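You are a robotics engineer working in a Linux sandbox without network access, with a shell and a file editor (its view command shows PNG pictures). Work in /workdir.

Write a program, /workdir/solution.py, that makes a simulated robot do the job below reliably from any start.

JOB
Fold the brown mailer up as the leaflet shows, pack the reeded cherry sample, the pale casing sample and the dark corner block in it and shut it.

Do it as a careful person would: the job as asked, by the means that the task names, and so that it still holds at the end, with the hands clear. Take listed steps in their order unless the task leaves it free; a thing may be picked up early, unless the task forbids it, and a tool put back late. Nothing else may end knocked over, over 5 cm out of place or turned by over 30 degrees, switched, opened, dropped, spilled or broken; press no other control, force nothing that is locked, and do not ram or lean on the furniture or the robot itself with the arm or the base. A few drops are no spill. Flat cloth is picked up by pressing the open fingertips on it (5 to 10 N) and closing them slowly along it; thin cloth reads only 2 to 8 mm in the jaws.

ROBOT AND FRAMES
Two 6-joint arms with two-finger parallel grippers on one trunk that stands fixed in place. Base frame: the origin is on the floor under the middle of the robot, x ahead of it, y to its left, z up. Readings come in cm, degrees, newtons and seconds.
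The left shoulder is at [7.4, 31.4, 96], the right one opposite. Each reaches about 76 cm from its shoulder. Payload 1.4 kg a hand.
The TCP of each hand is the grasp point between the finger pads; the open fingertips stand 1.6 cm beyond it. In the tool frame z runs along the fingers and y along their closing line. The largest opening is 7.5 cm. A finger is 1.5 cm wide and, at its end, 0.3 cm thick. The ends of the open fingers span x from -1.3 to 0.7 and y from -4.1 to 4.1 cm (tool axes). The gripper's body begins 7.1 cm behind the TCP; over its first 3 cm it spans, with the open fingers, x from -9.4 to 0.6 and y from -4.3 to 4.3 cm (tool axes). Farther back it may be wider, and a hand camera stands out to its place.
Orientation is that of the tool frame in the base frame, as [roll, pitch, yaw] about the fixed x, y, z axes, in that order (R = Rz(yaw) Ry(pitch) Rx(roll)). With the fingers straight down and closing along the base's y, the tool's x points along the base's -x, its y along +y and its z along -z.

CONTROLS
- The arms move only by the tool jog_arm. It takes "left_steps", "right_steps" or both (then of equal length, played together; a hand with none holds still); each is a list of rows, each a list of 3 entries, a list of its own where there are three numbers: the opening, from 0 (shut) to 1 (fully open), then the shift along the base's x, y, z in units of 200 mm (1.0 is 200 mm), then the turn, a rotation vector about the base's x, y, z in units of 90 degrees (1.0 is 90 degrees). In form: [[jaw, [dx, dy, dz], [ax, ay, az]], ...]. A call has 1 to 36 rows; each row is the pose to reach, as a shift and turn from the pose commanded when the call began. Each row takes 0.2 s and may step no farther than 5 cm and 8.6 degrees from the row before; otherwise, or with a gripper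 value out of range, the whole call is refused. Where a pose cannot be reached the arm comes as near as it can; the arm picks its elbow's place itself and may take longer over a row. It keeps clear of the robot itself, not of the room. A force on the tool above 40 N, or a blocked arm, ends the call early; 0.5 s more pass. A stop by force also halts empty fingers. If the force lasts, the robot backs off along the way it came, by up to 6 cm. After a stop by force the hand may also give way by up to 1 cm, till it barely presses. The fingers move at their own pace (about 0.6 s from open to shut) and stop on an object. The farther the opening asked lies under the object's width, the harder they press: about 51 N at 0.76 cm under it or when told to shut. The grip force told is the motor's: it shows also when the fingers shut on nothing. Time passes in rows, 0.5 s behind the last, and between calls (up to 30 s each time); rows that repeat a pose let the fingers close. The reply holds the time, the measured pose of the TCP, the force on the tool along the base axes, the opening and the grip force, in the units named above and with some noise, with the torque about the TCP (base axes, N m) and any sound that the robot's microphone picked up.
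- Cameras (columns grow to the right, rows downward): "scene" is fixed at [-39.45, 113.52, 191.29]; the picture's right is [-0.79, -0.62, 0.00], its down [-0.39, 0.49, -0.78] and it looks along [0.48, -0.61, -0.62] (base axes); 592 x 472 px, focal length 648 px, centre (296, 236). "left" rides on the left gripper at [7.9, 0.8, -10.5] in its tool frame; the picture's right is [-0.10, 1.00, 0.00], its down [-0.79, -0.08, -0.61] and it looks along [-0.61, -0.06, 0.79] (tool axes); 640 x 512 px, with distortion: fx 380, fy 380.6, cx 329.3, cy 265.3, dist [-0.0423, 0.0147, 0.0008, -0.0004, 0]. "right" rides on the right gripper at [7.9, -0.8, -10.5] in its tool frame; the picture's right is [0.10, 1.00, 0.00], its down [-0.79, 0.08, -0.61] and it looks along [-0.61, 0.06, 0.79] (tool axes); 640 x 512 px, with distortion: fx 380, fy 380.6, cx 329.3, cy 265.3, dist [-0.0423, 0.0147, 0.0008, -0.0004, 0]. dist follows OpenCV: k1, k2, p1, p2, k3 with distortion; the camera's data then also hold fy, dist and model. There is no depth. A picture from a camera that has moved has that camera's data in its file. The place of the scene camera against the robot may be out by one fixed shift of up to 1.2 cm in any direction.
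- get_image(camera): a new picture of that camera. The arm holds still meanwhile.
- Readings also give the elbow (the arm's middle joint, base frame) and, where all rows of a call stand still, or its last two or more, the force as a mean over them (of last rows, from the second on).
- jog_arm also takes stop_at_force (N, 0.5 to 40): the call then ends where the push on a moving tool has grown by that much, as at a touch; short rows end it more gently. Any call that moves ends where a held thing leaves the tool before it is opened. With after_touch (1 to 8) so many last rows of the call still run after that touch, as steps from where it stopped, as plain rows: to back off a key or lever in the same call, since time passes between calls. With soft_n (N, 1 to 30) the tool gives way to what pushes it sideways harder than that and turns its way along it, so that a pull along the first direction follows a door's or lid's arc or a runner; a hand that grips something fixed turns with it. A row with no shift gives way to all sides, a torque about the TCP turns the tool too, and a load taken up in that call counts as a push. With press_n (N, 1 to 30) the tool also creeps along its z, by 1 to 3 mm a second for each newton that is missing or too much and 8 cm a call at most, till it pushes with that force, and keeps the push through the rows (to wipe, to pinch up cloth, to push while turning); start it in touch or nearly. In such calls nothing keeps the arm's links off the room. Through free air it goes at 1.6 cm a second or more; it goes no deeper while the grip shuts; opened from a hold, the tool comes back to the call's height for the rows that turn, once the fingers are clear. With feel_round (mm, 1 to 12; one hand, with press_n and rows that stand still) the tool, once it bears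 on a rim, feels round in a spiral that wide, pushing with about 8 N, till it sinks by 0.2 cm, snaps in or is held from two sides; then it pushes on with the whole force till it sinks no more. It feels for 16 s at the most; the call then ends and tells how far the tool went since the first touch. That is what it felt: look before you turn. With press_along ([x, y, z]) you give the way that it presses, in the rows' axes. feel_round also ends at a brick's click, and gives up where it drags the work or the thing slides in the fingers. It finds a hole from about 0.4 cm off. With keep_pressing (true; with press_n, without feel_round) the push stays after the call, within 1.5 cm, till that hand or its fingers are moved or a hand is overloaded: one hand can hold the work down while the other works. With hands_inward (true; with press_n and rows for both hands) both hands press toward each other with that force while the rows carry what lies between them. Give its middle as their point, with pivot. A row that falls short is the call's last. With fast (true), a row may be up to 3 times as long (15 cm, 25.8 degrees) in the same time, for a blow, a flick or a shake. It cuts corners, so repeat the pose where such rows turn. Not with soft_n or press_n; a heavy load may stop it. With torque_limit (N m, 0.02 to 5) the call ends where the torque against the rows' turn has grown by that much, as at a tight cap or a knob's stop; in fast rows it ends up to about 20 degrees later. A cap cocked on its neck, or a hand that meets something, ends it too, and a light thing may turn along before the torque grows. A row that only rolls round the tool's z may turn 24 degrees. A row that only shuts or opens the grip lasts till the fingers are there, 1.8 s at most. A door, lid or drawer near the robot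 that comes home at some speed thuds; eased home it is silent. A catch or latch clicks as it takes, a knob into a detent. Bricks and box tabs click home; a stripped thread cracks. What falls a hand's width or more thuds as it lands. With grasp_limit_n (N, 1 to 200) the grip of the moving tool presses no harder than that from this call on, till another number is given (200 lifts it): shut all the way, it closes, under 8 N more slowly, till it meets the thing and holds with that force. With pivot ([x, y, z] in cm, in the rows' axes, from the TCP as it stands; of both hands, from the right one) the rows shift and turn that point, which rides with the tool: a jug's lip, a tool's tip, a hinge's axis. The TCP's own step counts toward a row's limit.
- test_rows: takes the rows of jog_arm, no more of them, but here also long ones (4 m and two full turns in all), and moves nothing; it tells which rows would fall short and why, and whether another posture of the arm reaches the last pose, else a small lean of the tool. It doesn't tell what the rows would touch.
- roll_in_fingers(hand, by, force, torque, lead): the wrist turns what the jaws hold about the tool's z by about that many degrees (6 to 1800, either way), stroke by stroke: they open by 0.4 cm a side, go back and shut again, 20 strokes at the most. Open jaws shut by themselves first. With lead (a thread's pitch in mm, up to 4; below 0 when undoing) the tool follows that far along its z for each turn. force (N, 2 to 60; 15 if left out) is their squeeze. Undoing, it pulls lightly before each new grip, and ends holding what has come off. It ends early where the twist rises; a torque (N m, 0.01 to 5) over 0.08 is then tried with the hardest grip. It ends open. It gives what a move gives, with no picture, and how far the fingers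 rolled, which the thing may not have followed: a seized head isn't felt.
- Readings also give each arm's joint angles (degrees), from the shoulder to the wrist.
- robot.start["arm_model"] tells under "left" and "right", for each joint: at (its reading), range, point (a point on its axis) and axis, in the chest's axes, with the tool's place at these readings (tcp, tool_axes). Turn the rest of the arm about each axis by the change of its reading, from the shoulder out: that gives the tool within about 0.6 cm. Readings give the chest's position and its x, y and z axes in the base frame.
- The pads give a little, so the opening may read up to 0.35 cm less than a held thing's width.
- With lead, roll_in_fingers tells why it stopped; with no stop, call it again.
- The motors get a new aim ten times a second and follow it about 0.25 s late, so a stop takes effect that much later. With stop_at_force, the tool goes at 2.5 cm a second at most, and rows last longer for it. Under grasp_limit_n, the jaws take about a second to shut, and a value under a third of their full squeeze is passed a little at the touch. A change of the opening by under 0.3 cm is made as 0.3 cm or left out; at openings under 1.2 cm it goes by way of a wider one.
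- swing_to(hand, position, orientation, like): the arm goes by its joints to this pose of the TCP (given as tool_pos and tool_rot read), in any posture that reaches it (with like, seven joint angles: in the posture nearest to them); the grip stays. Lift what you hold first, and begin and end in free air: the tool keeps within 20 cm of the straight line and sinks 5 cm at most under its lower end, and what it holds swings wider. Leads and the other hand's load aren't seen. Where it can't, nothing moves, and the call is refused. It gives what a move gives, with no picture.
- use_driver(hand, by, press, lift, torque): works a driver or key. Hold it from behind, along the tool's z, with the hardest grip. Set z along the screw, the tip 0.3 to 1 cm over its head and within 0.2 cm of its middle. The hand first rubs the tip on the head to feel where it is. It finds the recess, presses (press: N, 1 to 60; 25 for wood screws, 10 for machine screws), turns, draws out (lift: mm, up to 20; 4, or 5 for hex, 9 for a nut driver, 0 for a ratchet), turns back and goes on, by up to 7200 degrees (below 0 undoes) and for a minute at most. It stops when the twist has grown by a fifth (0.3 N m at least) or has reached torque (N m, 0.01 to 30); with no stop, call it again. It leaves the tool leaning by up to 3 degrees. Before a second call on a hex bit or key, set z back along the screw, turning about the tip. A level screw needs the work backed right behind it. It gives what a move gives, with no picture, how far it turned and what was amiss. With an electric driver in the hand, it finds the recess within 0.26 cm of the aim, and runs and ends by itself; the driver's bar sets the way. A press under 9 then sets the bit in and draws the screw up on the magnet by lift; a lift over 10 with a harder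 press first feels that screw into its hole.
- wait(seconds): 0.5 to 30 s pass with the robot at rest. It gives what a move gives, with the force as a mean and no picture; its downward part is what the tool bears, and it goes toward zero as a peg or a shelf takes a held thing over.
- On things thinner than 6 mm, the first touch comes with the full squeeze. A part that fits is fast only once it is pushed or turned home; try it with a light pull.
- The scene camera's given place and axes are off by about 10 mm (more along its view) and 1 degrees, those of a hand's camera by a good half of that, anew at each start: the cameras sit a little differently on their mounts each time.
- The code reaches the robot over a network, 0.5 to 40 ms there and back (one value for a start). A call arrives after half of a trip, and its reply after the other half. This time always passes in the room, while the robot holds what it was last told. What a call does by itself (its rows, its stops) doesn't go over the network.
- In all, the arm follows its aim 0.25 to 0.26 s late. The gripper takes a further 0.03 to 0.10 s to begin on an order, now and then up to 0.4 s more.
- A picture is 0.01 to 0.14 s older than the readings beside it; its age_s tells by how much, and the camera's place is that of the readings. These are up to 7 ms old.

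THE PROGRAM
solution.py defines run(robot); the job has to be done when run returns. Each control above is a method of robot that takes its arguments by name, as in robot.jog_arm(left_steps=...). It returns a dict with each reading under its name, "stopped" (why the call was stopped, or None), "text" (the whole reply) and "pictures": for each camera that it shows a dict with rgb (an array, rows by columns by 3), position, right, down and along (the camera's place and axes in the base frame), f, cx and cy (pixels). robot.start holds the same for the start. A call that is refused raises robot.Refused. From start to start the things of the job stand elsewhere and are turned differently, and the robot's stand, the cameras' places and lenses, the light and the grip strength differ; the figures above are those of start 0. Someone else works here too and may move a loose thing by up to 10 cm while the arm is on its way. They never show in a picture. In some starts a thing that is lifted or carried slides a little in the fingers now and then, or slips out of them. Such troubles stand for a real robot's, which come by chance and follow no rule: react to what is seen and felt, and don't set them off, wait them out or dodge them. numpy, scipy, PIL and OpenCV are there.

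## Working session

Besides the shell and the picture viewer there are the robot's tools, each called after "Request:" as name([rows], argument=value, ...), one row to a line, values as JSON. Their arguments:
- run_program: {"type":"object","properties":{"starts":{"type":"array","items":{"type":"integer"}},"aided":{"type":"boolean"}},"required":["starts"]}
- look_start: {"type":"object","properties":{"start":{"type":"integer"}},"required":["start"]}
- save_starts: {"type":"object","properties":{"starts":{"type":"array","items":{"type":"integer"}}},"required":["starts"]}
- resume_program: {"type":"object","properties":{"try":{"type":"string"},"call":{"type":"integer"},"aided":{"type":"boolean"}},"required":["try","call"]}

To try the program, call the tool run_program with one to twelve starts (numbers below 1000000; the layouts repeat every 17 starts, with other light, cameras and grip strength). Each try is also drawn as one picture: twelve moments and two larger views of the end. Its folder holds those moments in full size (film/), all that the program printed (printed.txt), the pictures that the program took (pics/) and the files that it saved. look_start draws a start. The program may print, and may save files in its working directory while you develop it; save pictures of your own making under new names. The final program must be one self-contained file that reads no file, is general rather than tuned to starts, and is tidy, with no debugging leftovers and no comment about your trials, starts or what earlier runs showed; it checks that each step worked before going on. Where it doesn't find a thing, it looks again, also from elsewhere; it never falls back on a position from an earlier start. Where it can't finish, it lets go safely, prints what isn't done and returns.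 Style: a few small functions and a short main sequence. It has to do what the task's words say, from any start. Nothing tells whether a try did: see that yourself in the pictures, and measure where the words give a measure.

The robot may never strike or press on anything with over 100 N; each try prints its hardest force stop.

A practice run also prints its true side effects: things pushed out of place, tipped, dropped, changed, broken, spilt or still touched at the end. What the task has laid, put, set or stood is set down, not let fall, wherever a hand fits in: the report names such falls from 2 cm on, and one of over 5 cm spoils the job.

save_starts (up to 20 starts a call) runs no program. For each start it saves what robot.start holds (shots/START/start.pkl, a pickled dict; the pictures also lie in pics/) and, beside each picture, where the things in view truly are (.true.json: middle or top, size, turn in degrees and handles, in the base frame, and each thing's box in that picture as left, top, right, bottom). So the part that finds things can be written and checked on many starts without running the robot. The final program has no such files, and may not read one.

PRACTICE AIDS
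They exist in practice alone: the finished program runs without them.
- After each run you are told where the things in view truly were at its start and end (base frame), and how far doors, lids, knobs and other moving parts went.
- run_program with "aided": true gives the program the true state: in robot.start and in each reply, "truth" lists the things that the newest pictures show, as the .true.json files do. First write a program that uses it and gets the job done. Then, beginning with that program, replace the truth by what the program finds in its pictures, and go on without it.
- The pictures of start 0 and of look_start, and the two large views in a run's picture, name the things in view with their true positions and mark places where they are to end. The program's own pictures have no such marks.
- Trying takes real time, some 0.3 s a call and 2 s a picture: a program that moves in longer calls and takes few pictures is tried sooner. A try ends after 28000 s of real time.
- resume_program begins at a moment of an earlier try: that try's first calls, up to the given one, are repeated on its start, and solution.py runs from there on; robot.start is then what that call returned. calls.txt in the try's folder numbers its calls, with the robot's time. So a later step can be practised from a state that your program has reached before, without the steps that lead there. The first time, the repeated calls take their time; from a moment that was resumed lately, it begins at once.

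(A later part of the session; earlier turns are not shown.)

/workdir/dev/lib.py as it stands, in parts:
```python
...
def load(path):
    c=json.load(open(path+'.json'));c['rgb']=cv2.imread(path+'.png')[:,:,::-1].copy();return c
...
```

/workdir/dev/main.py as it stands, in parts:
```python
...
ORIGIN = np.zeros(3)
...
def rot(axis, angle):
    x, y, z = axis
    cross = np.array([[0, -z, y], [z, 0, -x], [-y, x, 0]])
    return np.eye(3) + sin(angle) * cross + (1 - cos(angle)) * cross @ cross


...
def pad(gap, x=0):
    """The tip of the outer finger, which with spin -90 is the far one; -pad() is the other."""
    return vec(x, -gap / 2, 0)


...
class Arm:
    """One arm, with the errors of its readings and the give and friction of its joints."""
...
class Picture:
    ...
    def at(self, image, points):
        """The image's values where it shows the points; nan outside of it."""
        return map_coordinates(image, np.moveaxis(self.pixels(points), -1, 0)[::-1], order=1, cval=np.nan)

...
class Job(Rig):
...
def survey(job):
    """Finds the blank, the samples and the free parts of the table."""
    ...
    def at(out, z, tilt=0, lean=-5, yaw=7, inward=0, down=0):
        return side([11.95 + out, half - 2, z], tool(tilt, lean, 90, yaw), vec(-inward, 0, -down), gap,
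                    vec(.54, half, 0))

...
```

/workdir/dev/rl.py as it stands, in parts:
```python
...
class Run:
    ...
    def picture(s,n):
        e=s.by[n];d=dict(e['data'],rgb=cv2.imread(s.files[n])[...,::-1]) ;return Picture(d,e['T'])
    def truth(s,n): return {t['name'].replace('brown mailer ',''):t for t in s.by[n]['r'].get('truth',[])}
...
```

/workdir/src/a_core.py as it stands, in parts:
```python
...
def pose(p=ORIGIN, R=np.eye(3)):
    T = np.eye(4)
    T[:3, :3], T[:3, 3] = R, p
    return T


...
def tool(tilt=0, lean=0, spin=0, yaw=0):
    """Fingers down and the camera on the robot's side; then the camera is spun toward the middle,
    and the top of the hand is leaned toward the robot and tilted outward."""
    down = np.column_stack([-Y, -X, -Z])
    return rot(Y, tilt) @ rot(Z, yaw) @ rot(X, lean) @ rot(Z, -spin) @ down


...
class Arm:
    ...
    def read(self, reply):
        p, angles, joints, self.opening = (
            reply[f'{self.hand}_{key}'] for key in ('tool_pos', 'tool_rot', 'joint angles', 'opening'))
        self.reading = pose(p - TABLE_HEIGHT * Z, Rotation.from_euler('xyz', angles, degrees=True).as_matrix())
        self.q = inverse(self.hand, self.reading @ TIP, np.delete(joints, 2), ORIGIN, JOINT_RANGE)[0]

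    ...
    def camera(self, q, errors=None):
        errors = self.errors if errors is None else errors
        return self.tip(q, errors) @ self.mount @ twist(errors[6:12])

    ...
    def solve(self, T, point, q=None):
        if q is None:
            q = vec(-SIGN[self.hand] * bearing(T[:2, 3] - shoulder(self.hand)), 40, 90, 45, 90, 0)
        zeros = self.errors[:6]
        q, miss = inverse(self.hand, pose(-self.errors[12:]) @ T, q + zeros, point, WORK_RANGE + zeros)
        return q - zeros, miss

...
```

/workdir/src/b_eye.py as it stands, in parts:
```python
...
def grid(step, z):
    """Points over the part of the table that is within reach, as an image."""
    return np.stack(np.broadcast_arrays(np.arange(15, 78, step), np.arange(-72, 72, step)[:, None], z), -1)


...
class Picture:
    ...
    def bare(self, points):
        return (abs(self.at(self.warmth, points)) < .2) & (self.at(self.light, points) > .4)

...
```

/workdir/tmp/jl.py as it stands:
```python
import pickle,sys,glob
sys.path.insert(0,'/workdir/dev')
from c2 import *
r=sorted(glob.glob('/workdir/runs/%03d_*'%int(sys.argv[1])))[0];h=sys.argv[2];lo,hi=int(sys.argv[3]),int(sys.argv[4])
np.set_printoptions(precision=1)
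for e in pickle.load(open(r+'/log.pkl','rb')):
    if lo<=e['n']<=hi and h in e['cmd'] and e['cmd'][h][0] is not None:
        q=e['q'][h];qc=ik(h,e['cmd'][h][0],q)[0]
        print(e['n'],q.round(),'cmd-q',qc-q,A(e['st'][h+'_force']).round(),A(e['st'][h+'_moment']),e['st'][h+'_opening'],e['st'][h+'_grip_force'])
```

```bash
cd /workdir; cat src/e_pack.py; cat dev/drv.py; cat dev/build.py; cat solution.py
```

```text
# ---------------------------------------------------------------- packing

def place_in_box(job, hand, name):
    """Sets the held sample down in the box and pushes it along into its slot."""
    side, slot, loose = job.side(hand), -SIGN[hand] * KINDS[name].slot, KINDS[name].width + .6
    out, swing = np.clip(slot, -3.8, 3.8), -np.sign(slot)

    def at(x, z, gap=3, tilt=0, down=0, away=0):
        return side([x, away, z], tool(tilt, PACKING_LEAN), -down * Z, gap, vec(.54, 0, 0))

    job.go(hand, at(24, 3.5, away=-2), at(19, 10, away=-2))
    if not grips(job, hand, name):
        return False
    job.go(hand, at(out, 10), at(out, 8), within=.25)
    job.go(hand, at(out, 3), step=1, within=.2)
    job.go(hand, at(out, .55, down=2), step=.5)
    held = grips(job, hand, name)
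    job.go(hand, *[at(out, .8, loose)] * 3, at(slot - .3 * swing, 1.1, loose, 15 * swing), step=.5, turn=3, within=.2)
    job.go(hand, at(out, 8, loose, 10 * swing), at(out, 13, loose), at(14, 15, loose, 15, away=-4))
    return held


def pack(job, name):
    for _ in range(6):
        taken = pick_up(job, name, [(PACKING_LEAN, 0)])
        if taken and place_in_box(job, taken[0], name):
            overlook(job, taken[0], 'back', 'lid')
            job.go(taken[0], job.side(taken[0])([9, -1, 17], tool(20, 5)))
            job.look(taken[0])
            return job.go(taken[0], aloft(taken[0]))
        find_sample(job, name)
        if not ready_to_pack(job, name):
            put_aside(job, name)
    raise Trouble(f'the {name} could not be packed')


def pack_samples(job):
    overlook(job, 'left', 'back', 'lid')
    for name in KINDS:
        pack(job, name)


# ---------------------------------------------------------------- the lid

SLANT_IN = tool(45, 0, -90)  # reaches in from the side, with the fingers closing across the lid


def lid_end(lid, tuck=0):
    """The frame on the tuck flap's crease, with z along the flap, at these folds."""
    return pose([0, HALF_DEPTH, 6.47], rot(X, lid)) @ pose([0, 0, 10.96], rot(X, tuck))


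def on_lid(side, back=0, gap=0, down=0):
    """The fingers on both faces of the upright lid, or drawn back from there."""
    return side(vec(3.5, HALF_DEPTH, 15.4) + back * spoke(45), SLANT_IN, -down * Z, gap)


def beside_lid(side):
    return side([20, 3, 25], tool(40, 5, -70), gap=5.2)


def take_lid(job, hand):
    for _ in range(3):
        overlook(job, hand, 'back', 'lid')
        side = job.side(hand)
        job.go(hand, beside_lid(side), on_lid(side, 11, 5.2), within=.3)
        job.go(hand, on_lid(side, 0, 5.2), within=.2)
        job.go(hand, *[on_lid(side, 0, gap) for gap in (3.75, 2.25, 1.1, 0, 0, 0)], on_lid(side, down=3))
        if pinches_card(job, hand):
            return side
        leave_lid(job, side)
    raise Trouble('the lid could not be pinched')


def leave_lid(job, side):
    job.go(side.hand, on_lid(side), *[on_lid(side, 0, 4.5)] * 3, on_lid(side, 11, 4.5), beside_lid(side))


def fold_wing(job, hand, last=146):
    """A fingertip swings the lid's wing inward, far enough that it springs back to a right angle."""
    side = job.side(hand)

    def at(angle, radius=4.4, z=13, force=0):
        return side([8.7 + radius * cos(angle) + .5 * sin(angle), HALF_DEPTH - radius * sin(angle) + .6 * cos(angle), z],
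                    tool(np.interp(angle, [90, 150], [50, 55]), np.interp(angle, [0, 60, 150], [5, 15, 40])),
                    -force * vec(sin(angle), cos(angle), 0))

    job.go(hand, at(0, 14, 16), at(-15, 10), at(-25), within=.3)
    for angles in range(0, 76, 15), (90, 105, 120), (135, last):
        job.go(hand, *[at(angle, force=angle / 60) for angle in angles], step=1, within=.3, tries=2)
    job.wait(SET_TIME)
    job.relax(hand)
    job.go(hand, at(130, force=1), at(110), at(90), at(70), at(50, 10))
    job.expect({f'{hand} wing': 86})


def fold_wings(job):
    for hand in 'right', 'left':
        holder = take_lid(job, OTHER[hand])
        overlook(job, hand, 'back', 'lid')
        fold_wing(job, hand)
        overlook(job, hand, 'back', 'lid', f'{hand} wing')
        if hand == 'right':
            leave_lid(job, holder)
    job.go('right', on_lid(Side('right', STATION)), step=.5, within=.2)
    job.expect({}, T=STATION)


def behind_box(side, off):
    return side([7, 6.35 + off, 5], tool(50, -3))


def back_up_box(job):
    """Sets a left fingertip behind the back wall, so that the box neither slides nor tips."""
    overlook(job, 'left', 'back', 'lid')
    side = job.side('left')
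    job.go('left', side([20, 8, 14], tool(45)), side([13, 8.5, 9], tool(50, -3)), behind_box(side, 1.5), within=.3)
    job.go('left', behind_box(side, .1), step=.5, within=.15)


def crease_tuck(job):
    """The right hand, which holds the lid, changes its grip to the tuck flap and pre-folds that."""
    side = job.side('right')

    def at(angle, back=0, gap=0, down=0):
        T = lid_end(np.interp(angle, [60, 107], [-1, -18]), angle)
        return side(apply(T, vec(3.5, 0, 3) + back * spoke(45)), T[:3, :3] @ SLANT_IN, -down * Z, gap)

    job.relax('right')
    job.go('right', on_lid(side), *[on_lid(side, 0, 2.25)] * 3, at(0, 0, 2.25), within=.15)
    job.go('right', *[at(0, 0, gap) for gap in (1.1, 0, 0, 0)])
    for angles in (15, 30, 45, 60), (75, 90), (100, 107):
        job.go('right', *[at(angle, down=2) for angle in angles], step=1, turn=5, within=.3, tries=2)
    job.wait(SET_TIME)
    job.relax('right')
    job.go('right', at(100), at(85), at(70), *[at(65, 0, 3)] * 3, at(65, 7, 3), step=1.5, turn=5)
    job.go('right', side([19, -2, 25], tool(35, 15, -50), gap=3))
    job.expect({'tuck': 57})


def shut_lid(job):
    """The open fingers hold the tuck flap folded against the lid, steer it in and press the lid down."""
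    side = job.side('right')

    def turned(lean):
        return rot(X, lean) @ tool(42, 0, -90)

    def on_flap(lid, tuck, gap=None, off=.2, force=0):
        place = apply(lid_end(lid, tuck), [2, off, 3.6])
        lean = np.interp(lid, [0, 68], [-6, 44]) + (110 - tuck) / 3
        gap = gap or (.2 - apply(inv(lid_end(lid)), place)[1]) / cos(lid - lean)
        return side(place, turned(lean), lid_end(lid)[:3, :3] @ [0, -force, (57 - tuck) / 20], gap, -pad(gap, -.5))

    def on_top(lid, gap=6, down=0, off=.2):
        return side(apply(lid_end(lid), [2, off, -2.46]), turned(15), -down * Z, gap, pad(gap, .5))

    job.go('right', side([19, -2, 25], tool(35, 15, -50), gap=6), side([11, 1, 24], tool(35, 10, -90), gap=6))
    job.go('right', on_flap(0, 57, 6, 3), on_flap(0, 57, 6, 1.2), within=.3)
    job.go('right', *[on_flap(tuck / 20 - 3, tuck, 6) for tuck in (60, 75, 90, 102, 108)], step=.6, within=.25)
    job.go('right', *[on_flap(3, 108)] * 3)
    for lids in (10, 20), (30, 40), (52,), (60,), (68,):
        job.go('right', *[on_flap(lid, 110, force=1 + lid / 40) for lid in lids], step=.5, turn=3, within=.2)
    job.go('right', on_top(70, 4.5, 3), on_top(72, down=3), step=.4, turn=3, within=.3)
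    job.go('right', on_top(80, down=6), on_top(90, down=10), step=.4, within=.2, tries=2)
    job.wait(8)
    job.relax('right')
    job.go('right', on_top(88, down=3), on_top(80), on_top(80, off=6))
    job.expect({'lid': 90, 'tuck': 90})


def close_box(job):
    back_up_box(job)
    crease_tuck(job)
    overlook(job, 'right', 'back', 'lid', 'tuck')
    shut_lid(job)
    side = job.side('left')
    job.go('left', behind_box(side, 1.5), side([13, 8.5, 9], tool(50, -3)))
    for hand in HANDS:
        overlook(job, hand, 'lid')
    job.move({hand: [aloft(hand)] for hand in HANDS})
"""dev wrapper: runs steps of dev/main.py, logs truth against estimates, writes checkpoints"""
import sys,pickle,time,traceback,os,re
sys.path.insert(0,'/workdir/dev')
import main as M
from main import *
np.set_printoptions(precision=1,suppress=True,linewidth=250)
class Spy:
    def __init__(s,robot,n=0,truth=None):
        s.r=robot;s.n=n;s.truth=truth or {};s.fresh={};s.log=[];s.Refused=robot.Refused;s.start=robot.start;s.t=0;s.f=open('log.txt','w');s.job=None;s.take('start',{},robot.start)
    def say(s,*a): print(f'#{s.n} t{s.t:.0f}',*a,file=s.f,flush=True)
    def take(s,name,kw,r):
        s.t=r.get('t',s.t);s.last=r
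        if 'truth' in r: s.fresh={t['name'].replace('brown mailer ',''):t for t in r['truth']};s.truth.update(s.fresh)
        if r.get('heard'): s.say('HEARD',r['heard'])
        if r.get('stopped'): s.say('STOPPED',r['stopped'])
        s.log.append(dict(n=s.n,name=name,kw=kw,r={k:v for k,v in r.items() if k not in('pictures','arm_model')},goal={h:(a.tip(a.goal),a.point,a.push,a.errors) for h,a in s.job.arms.items()} if s.job else None))
        if name=='get_image':
            c=kw['camera'];d=r['pictures'][c];a=s.job.arms.get(c);s.log[-1].update(data={k:v for k,v in d.items() if k!='rgb'})
            if a and c+'_tool_pos' in r: a.read(r)
            s.log[-1]['T']=a.camera(a.q) if a else camera_pose(d)
    def __getattr__(s,name):
        def call(**kw):
            s.n+=1
            try: r=getattr(s.r,name)(**kw)
            except s.r.Refused as e: s.say('REFUSED',e);raise
            s.take(name,kw,r);return r
        return call
    def angles(s): return ' '.join(f"{''.join(w[0] for w in k.split())}={t['now']:.0f}" for k,t in sorted(s.fresh.items()) if 'now' in t and abs(t['now'])>1.5)
    def where(s):
        t=s.fresh.get('brown mailer');return f"box{t['centre']} y{t['yaw']:.0f} t{t['tilt']}" if t else 'box?'
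def estimate(m):
    F=m.frames()[0];return f"est{F[:3,3]} y{bearing(F[:,0]):.1f} "+' '.join(f"{''.join(w[0] for w in k.split())}={v:.0f}" for k,v in m.folds.items())
def drive(robot,steps,resume=None,patch=None):
    t0=time.time()
    if resume:
        job,n,truth=pickle.load(open(f'/workdir/runs/{resume}.pkl','rb'));spy=job.robot=Spy(robot,n,truth)
    else: spy=Spy(robot);job=Job(spy)
    spy.job=job;shares=[];fits=[]
    def hook(owner,name,after):
        f=getattr(owner,name)
        def g(*a,**k):
            try: r=f(*a,**k)
            except Trouble as e: spy.say('  trouble in',name,e);raise
            after(a,r);return r
        setattr(owner,name,g)
    def fitted(a,r): shares.append(round(r[1],2));fits.append((spy.n,a[0].T,a[1],a[2:],r))
    hook(Picture,'fit',fitted)
    def seen(a,r): spy.say('see',a[1],a[2:],np.array(shares)*100,'\n     ',estimate(job.mailer),'\n     ',spy.where(),spy.angles());shares.clear()
    hook(Job,'see',seen)
    def cal(a,r):
        spy.say('cal',r,np.array(shares)*100,'tips',len(a[2]),estimate(job.mailer),spy.where());shares.clear()
        for h,arm in job.arms.items(): spy.say('   ',h,arm.errors)
    hook(M,'fit_errors',cal)
    def noted(a,r): spy.say('samples',[f"{n.split()[0]} {s.place} e{s.place-spy.truth[n]['centre'][:2]} {wrap(s.heading-spy.truth[n]['yaw']-90,90):.0f}" if n in spy.truth else n for n,s in r.items()])
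    hook(Job,'note_samples',noted)
    for n in('pick_up','parking_place','pull_closer'): hook(M,n,lambda a,r,n=n:spy.say(n,a[1],r))
    for n in getattr(M,'TRACE',TRACE):
        if hasattr(M,n): hook(M,n,lambda a,r,n=n:spy.say('done',n,r if isinstance(r,(bool,float,np.bool_)) else '',[round(x.opening,2) for x in job.arms.values()]))
    if patch: patch(job,spy)
    try:
        for name,f in steps:
            f(job);spy.say('STEP',name,f'real {time.time()-t0:.0f}');print(name,spy.n,end='; ')
            job.robot=None;pickle.dump((job,spy.n,spy.truth),open(name+'.pkl','wb'));job.robot=spy
    except Exception as e:
        print('FAIL',spy.n,repr(e)[:300]);spy.say(traceback.format_exc())
    print(f'real {time.time()-t0:.0f} sim {spy.t:.0f}');pickle.dump((spy.log,fits),open('log.pkl','wb'))
TRACE='lift_edge pinch fold_ear prefold nudge raise_side close_roll fold_wing crease_tuck place_in_box'.split()
TRACE='lift_edge pinch_base flip_base overfold_back fold_ear crease_top straighten_back raise_outer_wall lock_inner_wall place_in_box take_lid fold_wing crease_tuck shut_lid'.split()
def steps(first=None,last=None):
    S=[(n,getattr(M,n)) for n in 'survey make_room fold_back_wall fold_front_wall fold_right_side fold_left_side pack_samples fold_wings close_box'.split()];N=[n for n,_ in S]
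    return S[N.index(first) if first else 0:N.index(last)+1 if last else None]
import glob
open('/workdir/dev/main.py','w').write(''.join(open(f).read() for f in sorted(glob.glob('/workdir/src/*.py'))))
import sys; sys.path.insert(0,'/workdir/dev')
from drv import *
def run(robot): drive(robot,steps())
```

```bash
cd /workdir; ls runs | tail -8; cat dev/rl.py; cat dev/jl.py; cat dev/dry2.py
```

```text
083_start16
084_start16
085_start14
085_start16
085_start6
086_start14
086_start16
086_start6
"""offline access to a run made with drv.py"""
import sys,glob,pickle,json,os;sys.path.insert(0,'/workdir/dev')
from main import *
np.set_printoptions(precision=1,suppress=True,linewidth=250)
def folder(r):
    r=str(r).split(':');return sorted(glob.glob('/workdir/runs/%03d_%s'%(int(r[0]),'start'+r[1] if len(r)>1 else '*')))[0]
class Run:
    def __init__(s,r):
        s.d=folder(r);s.log,s.fits=pickle.load(open(s.d+'/log.pkl','rb'));s.by={e['n']:e for e in s.log}
        ns=[e['n'] for e in s.log if e['name']=='get_image'];fs=sorted(glob.glob(s.d+'/pics/*.png'),key=lambda f:int(os.path.basename(f).split('_')[0]))
        s.files=dict(zip(ns,fs[len(fs)-len(ns):]))
    def picture(s,n):
        e=s.by[n];d=dict(e['data'],rgb=cv2.imread(s.files[n])[...,::-1]) ;return Picture(d,e['T'])
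    def truth(s,n): return {t['name'].replace('brown mailer ',''):t for t in s.by[n]['r'].get('truth',[])}
def tile(ims,cols,sc):
    T=[]
    for name,im in ims:
        k=min(640/im.shape[1],512/im.shape[0],1);im=cv2.resize(im,None,fx=k,fy=k,interpolation=cv2.INTER_AREA) if k<1 else im
        c=np.zeros((512,640,3),np.uint8);c[:im.shape[0],:im.shape[1]]=im;c=cv2.resize(c,None,fx=sc,fy=sc,interpolation=cv2.INTER_AREA if sc<1 else cv2.INTER_CUBIC)
        cv2.putText(c,str(name),(4,16),0,.55,(0,255,255),2);T.append(c)
    while len(T)%cols: T.append(T[0]*0)
    cv2.imwrite('/workdir/tmp/m.png',np.vstack([np.hstack(T[i:i+cols]) for i in range(0,len(T),cols)]))
def overlay(p,im,m,col=(255,0,255)):
    im=im.copy()
    for x,y in p.pixels(p.silhouette(m)[1]): cv2.circle(im,(int(round(x)),int(round(y))),1,col,-1)
    return im
if __name__=='__main__':  # rl.py COLS SCALE RUN:START items [RUN:START items]...   item: n, lo-hi, fN; suffix o = overlay of last fit
    ims=[]
    for a in sys.argv[3:]:
        if ':' in a: R=Run(a);continue
        if a[0]=='f': ims+=[(a,cv2.imread(f)) for f in glob.glob(R.d+'/film/%02d_*.png'%int(a[1:]))];continue
        o=a.endswith('o');lo,hi=(list(map(int,a.rstrip('o').split('-')))*2)[:2]
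        for n,f in R.files.items():
            if lo<=n<=hi:
                im=cv2.imread(f);F=[x for x in R.fits if x[0]==n]
                if o and F: p=R.picture(n);p.T=F[-1][1];im=overlay(p,im,max(F,key=lambda x:x[4][1])[4][0])
                ims.append((f'{os.path.basename(R.d)[-7:]} {n}',im))
    tile(ims,int(sys.argv[1]),float(sys.argv[2]));print(len(ims))
"""jl.py RUN:START hand lo hi : calls with tip, miss, force, opening"""
from rl import *
R=Run(sys.argv[1]);h=sys.argv[2];start=pickle.load(open('/workdir/shots/16/start.pkl','rb'));a=Arm(h,start)
for e in R.log:
    r=e['r']
    if int(sys.argv[3])<=e['n']<=int(sys.argv[4]) and h+'_tool_pos' in r and (h+'_steps' in e['kw'] or e['name']=='wait' or len(sys.argv)>5):
        G,pt,push,a.errors=e['goal'][h];a.read(r);T=a.tip(a.q);d=difference(G@pose(pt),T@pose(pt))
        print(e['n'],f"t{r['t']:.0f}",len(e['kw'].get(h+'_steps',[])),apply(T,pt),'e',d[0],d[1].round().astype(int),'F',np.round(r[h+'_force']).astype(int),'o',r[h+'_opening'],round(r[h+'_grip_force']),'q',a.q.round().astype(int),r.get('stopped') or '',r.get('heard') or '')
"""reach check of the new code against a mock that follows commands; vision is bypassed"""
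import sys,os,pickle;sys.path.insert(0,'/workdir/dev');os.chdir('/workdir/tmp')
import main as M
from main import *
np.set_printoptions(precision=1,suppress=True,linewidth=250)
class Mock:
    class Refused(Exception): pass
    def __init__(s):
        s.start=pickle.load(open('/workdir/shots/16/start.pkl','rb'));A={h:Arm(h,s.start) for h in HANDS};s.T={h:A[h].reading for h in HANDS};s.q={h:A[h].q for h in HANDS};s.t=0;s.n=0
    def rep(s):
        r=dict(text='',stopped=None,heard='click, click');s.n+=1
        for h in HANDS:
            r[h+'_tool_pos']=s.T[h][:3,3]+74*Z;r[h+'_tool_rot']=Rotation.from_matrix(s.T[h][:3,:3]).as_euler('xyz',True);r[h+'_joint angles']=np.insert(s.q[h],2,0);r[h+'_opening']=.2
        return r
    def jog_arm(s,**k):
        for h in HANDS:
            c=s.T[h]
            for j,d,w in k.get(h+'_steps',[]):
                s.T[h]=pose(c[:3,3]+vec(*d)*20,Rotation.from_rotvec(vec(*w)*90,degrees=True).as_matrix()@c[:3,:3]);s.q[h]=inverse(h,s.T[h]@TIP,s.q[h],ORIGIN,JOINT_RANGE)[0]
        s.t+=.2*len(next(iter(k.values())))+.5;return s.rep()
    def wait(s,seconds): s.t+=seconds;return s.rep()
plan=Arm.plan
def planned(a,ways,*r):
    q=a.goal
    for w in ways:
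        q,m=a.solve(w.T,w.point,q)
        if m>.15 or q[2]<33: print('  near',[f.name for f in __import__('traceback').extract_stack()[-6:-2] if f.name not in('go','move','<dictcomp>')],a.hand,round(m,2),w.T[:3,3],q.round())
    return plan(a,ways,*r)
Arm.plan=planned
Job.see=lambda s,h,*c:[s.mailer.folds.get(n,0) for n in c]
class P:
    def fit(s,m,*a): return m,m.folds['back']
Job.look=lambda s,c:P();Job.note_samples=lambda s,p:s.samples;M.grips=lambda *a:True
r=Mock();job=Job(r);job.mailer=Mailer(FLAT_PLACE);job.samples=dict(zip(KINDS,[Sample(vec(57,29),0),Sample(vec(61,20),-10),Sample(vec(46,-46),-10)]))
job.move({h:[aloft(h)] for h in HANDS})
print([[job.arms[h].reaches(w) for w in close_views(h,apply(FLAT_PLACE,BLANK_MIDDLE))+outlooks(h)] for h in HANDS])
for f in sys.argv[1:] or 'fold_back_wall fold_front_wall fold_right_side fold_left_side pack_samples fold_wings close_box'.split():
    getattr(M,f)(job);print(f,r.n,round(r.t))
```

```bash
cd /workdir; cat runs/086_start14/log.txt | cut -c1-200 | sed -n 1,60p
```

```text
#30 t37 cal True [93. 96. 90. 94. 96. 92. 97. 84. 90. 94. 95. 95. 94. 80.] tips 14 est[ 40.3 -11.9   0. ] y-104.8  box[40.9, -12.5, 74.1] y-105 t0
#30 t37     left [-0.1  0.9  0.   1.   1.  -4.2 -0.   0.  -0.9 -0.6 -0.2 -0.   0.1  0.1 -0.2]
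#30 t37     right [-0.   0.1  1.1 -1.2 -1.3  3.1 -0.   0.3  0.1 -1.2  0.1  0.1 -0.1 -0.1  0.2]
#30 t37 samples ['dark [ 50.  -37.7] e[0.2 0.2] 1', 'pale [62.8 13.4] e[-0.5  0.9] -0', 'reeded [33.5 16.3] e[-0.6  0.8] 1']
#30 t37 STEP survey real 42
#32 t41 samples ['reeded [33.4 16.1] e[-0.7  0.6] 0']
#34 t44 samples ['reeded [33.1 15.7] e[-1.   0.2] 0', 'pale [61.6 12.7] e[-1.7  0.2] -2']
#38 t50 pick_up reeded cherry sample ('left', (25, 0))
#38 t50 parking_place reeded cherry sample Sample(place=array([56, 46]), heading=np.float64(10.0))
#44 t60 samples ['reeded [55.7 45.7] e[-1.1  0.6] -1']
#46 t62 samples ['dark [ 49.4 -37.2] e[-0.4  0.7] 1']
#48 t64 samples ['dark [ 49.3 -37.6] e[-0.5  0.3] 1']
#52 t70 pick_up dark corner block ('right', (25, 0))
#52 t70 parking_place dark corner block Sample(place=array([ 46, -46]), heading=np.float64(-10.0))
#58 t78 samples ['dark [ 45.7 -45.7] e[-0.7  0.7] 1']
#60 t81 samples ['pale [62.4 13.2] e[-0.9  0.7] -1']
#63 t88 pull_closer left None
#63 t88 pick_up pale casing sample None
#65 t89 samples ['pale [62.5 13.3] e[-0.8  0.8] 0']
#67 t90 samples ['pale [62.6 13.5] e[-0.7  1. ] 0']
#70 t97 pull_closer left None
#70 t97 pick_up pale casing sample None
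#72 t98 samples ['pale [62.5 13.5] e[-0.8  1. ] -1']
#74 t99 samples ['pale [62.4 13.2] e[-0.9  0.7] -0']
#77 t107 pull_closer left None
#77 t107 pick_up pale casing sample None
#79 t108 samples ['pale [62.4 13.2] e[-0.9  0.7] -1']
#81 t109 samples ['pale [62.5 13.2] e[-0.8  0.7] -1']
#84 t116 pull_closer left None
#84 t116 pick_up pale casing sample None
#86 t117 samples ['pale [62.4 13.3] e[-0.9  0.8] -1']
#88 t118 samples ['pale [62.5 13.4] e[-0.8  0.9] -1']
#91 t125 pull_closer left None
#91 t125 pick_up pale casing sample None
#93 t126 samples ['pale [62.4 13.3] e[-0.9  0.8] -0']
#95 t127 samples ['pale [62.4 13.3] e[-0.9  0.8] -0']
#98 t134 pull_closer left None
#98 t134 pick_up pale casing sample None
#100 t135 samples ['pale [62.5 13.5] e[-0.8  1. ] -1']
#100 t135 Traceback (most recent call last):
  File "/workdir/dev/drv.py", line 62, in drive
    f(job);spy.say('STEP',name,f'real {time.time()-t0:.0f}');print(name,spy.n,end='; ')
    ~^^^^^
  File "/workdir/dev/main.py", line 924, in make_room
    put_aside(job, name)
    ~~~~~~~~~^^^^^^^^^^^
  File "/workdir/dev/main.py", line 870, in put_aside
    raise Trouble(f'the {name} could not be put aside')
main.Trouble: the pale casing sample could not be put aside
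```

```bash
cd /workdir; python dev/jl.py 86:14 left 59 70; python dev/rl.py 2 1 86:14 44 60 65; python - <<'E'
import sys;sys.path.insert(0,'/workdir/dev')
from rl import *
R=Run('86:14')
for n in(60,65,100): print(R.truth(n).get('pale casing sample'))
E
```

```text
59 t81 10 [57.8 14.2 14. ] e [ 0.   0.2 -0. ] [0 0 0] F [-9  3 -3] o 7.49 0 q [17 50 52 52 89  4]  
61 t83 6 [62.4 13.2  3.1] e [-0.   0.   0.1] [0 0 0] F [ 1 -2  3] o 0.0 35 q [17 58 65 22 90  4]  
62 t86 14 [55.4 15.3 -0.6] e [-1.3  0.3 -2. ] [1 3 0] F [ 0 -2 -1] o 0.0 35 q [17 58 70 32 89  4]  
63 t88 6 [56.7 15.   9.6] e [-0.   0.1 -0.4] [0 1 0] F [-3  0 -2] o 0.0 36 q [17 50 60 47 89  4]  
64 t89 2 [58.4 14.3 13.4] e [-0.2 -0.  -0.6] [0 0 0] F [-10   3  -2] o 7.47 0 q [17 50 53 50 89  4]  
66 t90 1 [58.7 14.5 14.2] e [0.  0.1 0.2] [0 0 0] F [-2  0 -2] o 7.47 0 q [17 50 52 51 89  4]  
68 t92 6 [62.6 13.4  3. ] e [ 0.  -0.1  0. ] [0 0 0] F [-1  0  2] o 0.0 38 q [17 58 64 22 89  4]  
69 t96 14 [55.8 15.7 -0.6] e [-1.1  0.5 -2. ] [1 2 0] F [ 1 -1  0] o 0.0 38 q [16 58 70 31 90  4]  
70 t97 6 [56.7 15.1  9.7] e [-0.1 -0.1 -0.3] [0 0 0] F [ 0  1 -2] o 0.0 39 q [17 50 61 46 89  4]  
3
{'name': 'pale casing sample', 'centre': [63.3, 12.5, 74.9], 'size': [4.4, 7.5, 1.8], 'yaw': 7.0, 'tilt': 0, 'foot_top_z': [74.0, 75.8]}
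{'name': 'pale casing sample', 'centre': [63.3, 12.5, 74.9], 'size': [4.4, 7.5, 1.8], 'yaw': 7.0, 'tilt': 0, 'foot_top_z': [74.0, 75.8]}
{'name': 'pale casing sample', 'centre': [63.3, 12.5, 74.9], 'size': [4.4, 7.5, 1.8], 'yaw': 7.0, 'tilt': 0, 'foot_top_z': [74.0, 75.8]}
```

View /workdir/tmp/m.png

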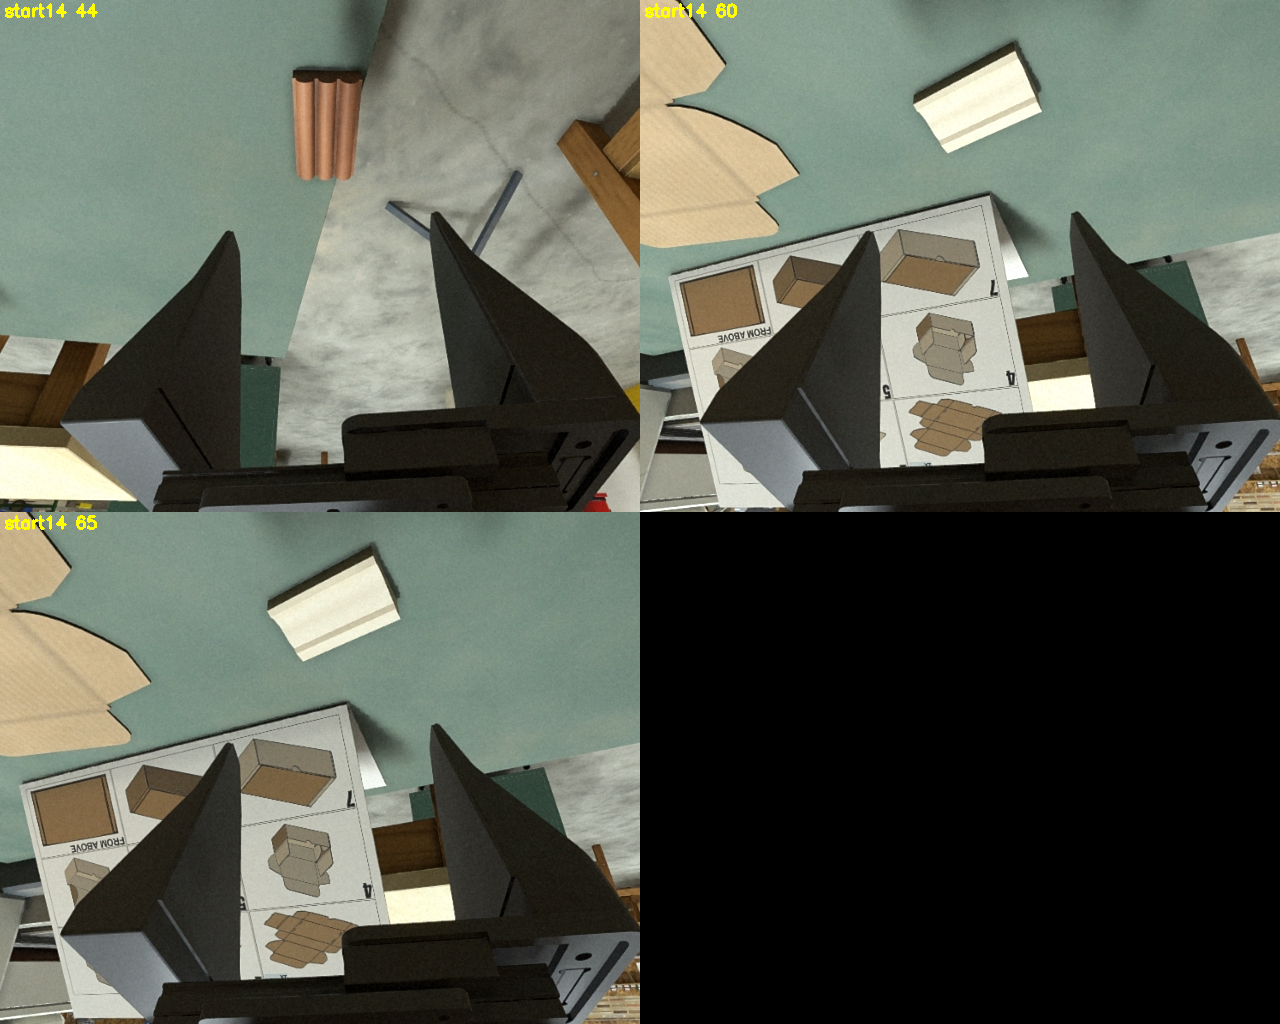

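```bash
cd /workdir; cat > tmp/t5.py <<'E'
import sys;sys.path.insert(0,'/workdir/dev')
from rl import *
ims=[]
for r in '86:14','86:16','86:6':
    R=Run(r);job,n,truth=pickle.load(open(R.d+'/survey.pkl','rb'))
    G=grid(1,0);yes=0;seen=0
    for k in R.files:
        if 4<k<=n:
            p=R.picture(k);e=R.by[k];h=e['kw']['camera'];a=job.arms[h]
            j=max(i for i in range(k) if h+'_tool_pos' in R.by[i]['r']);a.read(R.by[j]['r']);p.T=a.camera(a.q)
            yes=yes+p.bare(G);seen=seen+(p.at(p.light,G)>.4)
    for name,m in('any',job.bare),('vote',yes>seen/2),('n',np.clip(yes/6,0,1)):
        ims.append(cv2.resize((m*255).astype(np.uint8),None,fx=3,fy=3,interpolation=cv2.INTER_NEAREST)[::-1])
        if name!='n': print(r,name,[int(G[np.flatnonzero(m[:,x-15]).max(),0,1]) if m[:,x-15].any() else None for x in range(34,68,4)])
cv2.imwrite('tmp/m.png',np.hstack([np.pad(i,2,constant_values=128) for i in ims]))
a=Arm('left',pickle.load(open('shots/16/start.pkl','rb')))
for lean in 0,12,25,33,40,45:
    out=[]
    for z in 0,4,8:
        ok=[(d,a.solve(pose([6+d,30,z],rot(Z,-90)@tool(0,lean)),ORIGIN)) for d in np.arange(40,76,.5)]
        out.append((max(d for d,(q,m) in ok if m<.1 and q[2]>33),max(d for d,(q,m) in ok if m<.1)))
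    print(lean,np.array(out).ravel())
E
python tmp/t5.py
```

```text
86:14 any [50, 49, 49, 71, 49, 61, 67, 59, 60]
86:14 vote [47, 47, 47, 47, 47, 47, 47, 47, 47]
86:16 any [48, 47, 47, 50, 51, 62, 71, 59, 60]
86:16 vote [47, 47, 47, 47, 47, 47, 46, 47, 46]
86:6 any [43, 42, 42, 42, 58, 64, 41, 71, 54]
86:6 vote [42, 42, 42, 41, 41, 41, 41, 41, 41]
0 [48.  49.  47.5 48.5 47.  47.5]
12 [53.5 54.5 53.  54.  52.  53.5]
25 [59.5 60.5 59.  60.  58.5 59.5]
33 [63.  64.  62.5 63.5 62.  63. ]
40 [66.  66.5 65.5 66.5 65.  66. ]
45 [67.5 68.5 67.5 68.5 67.  68. ]
```

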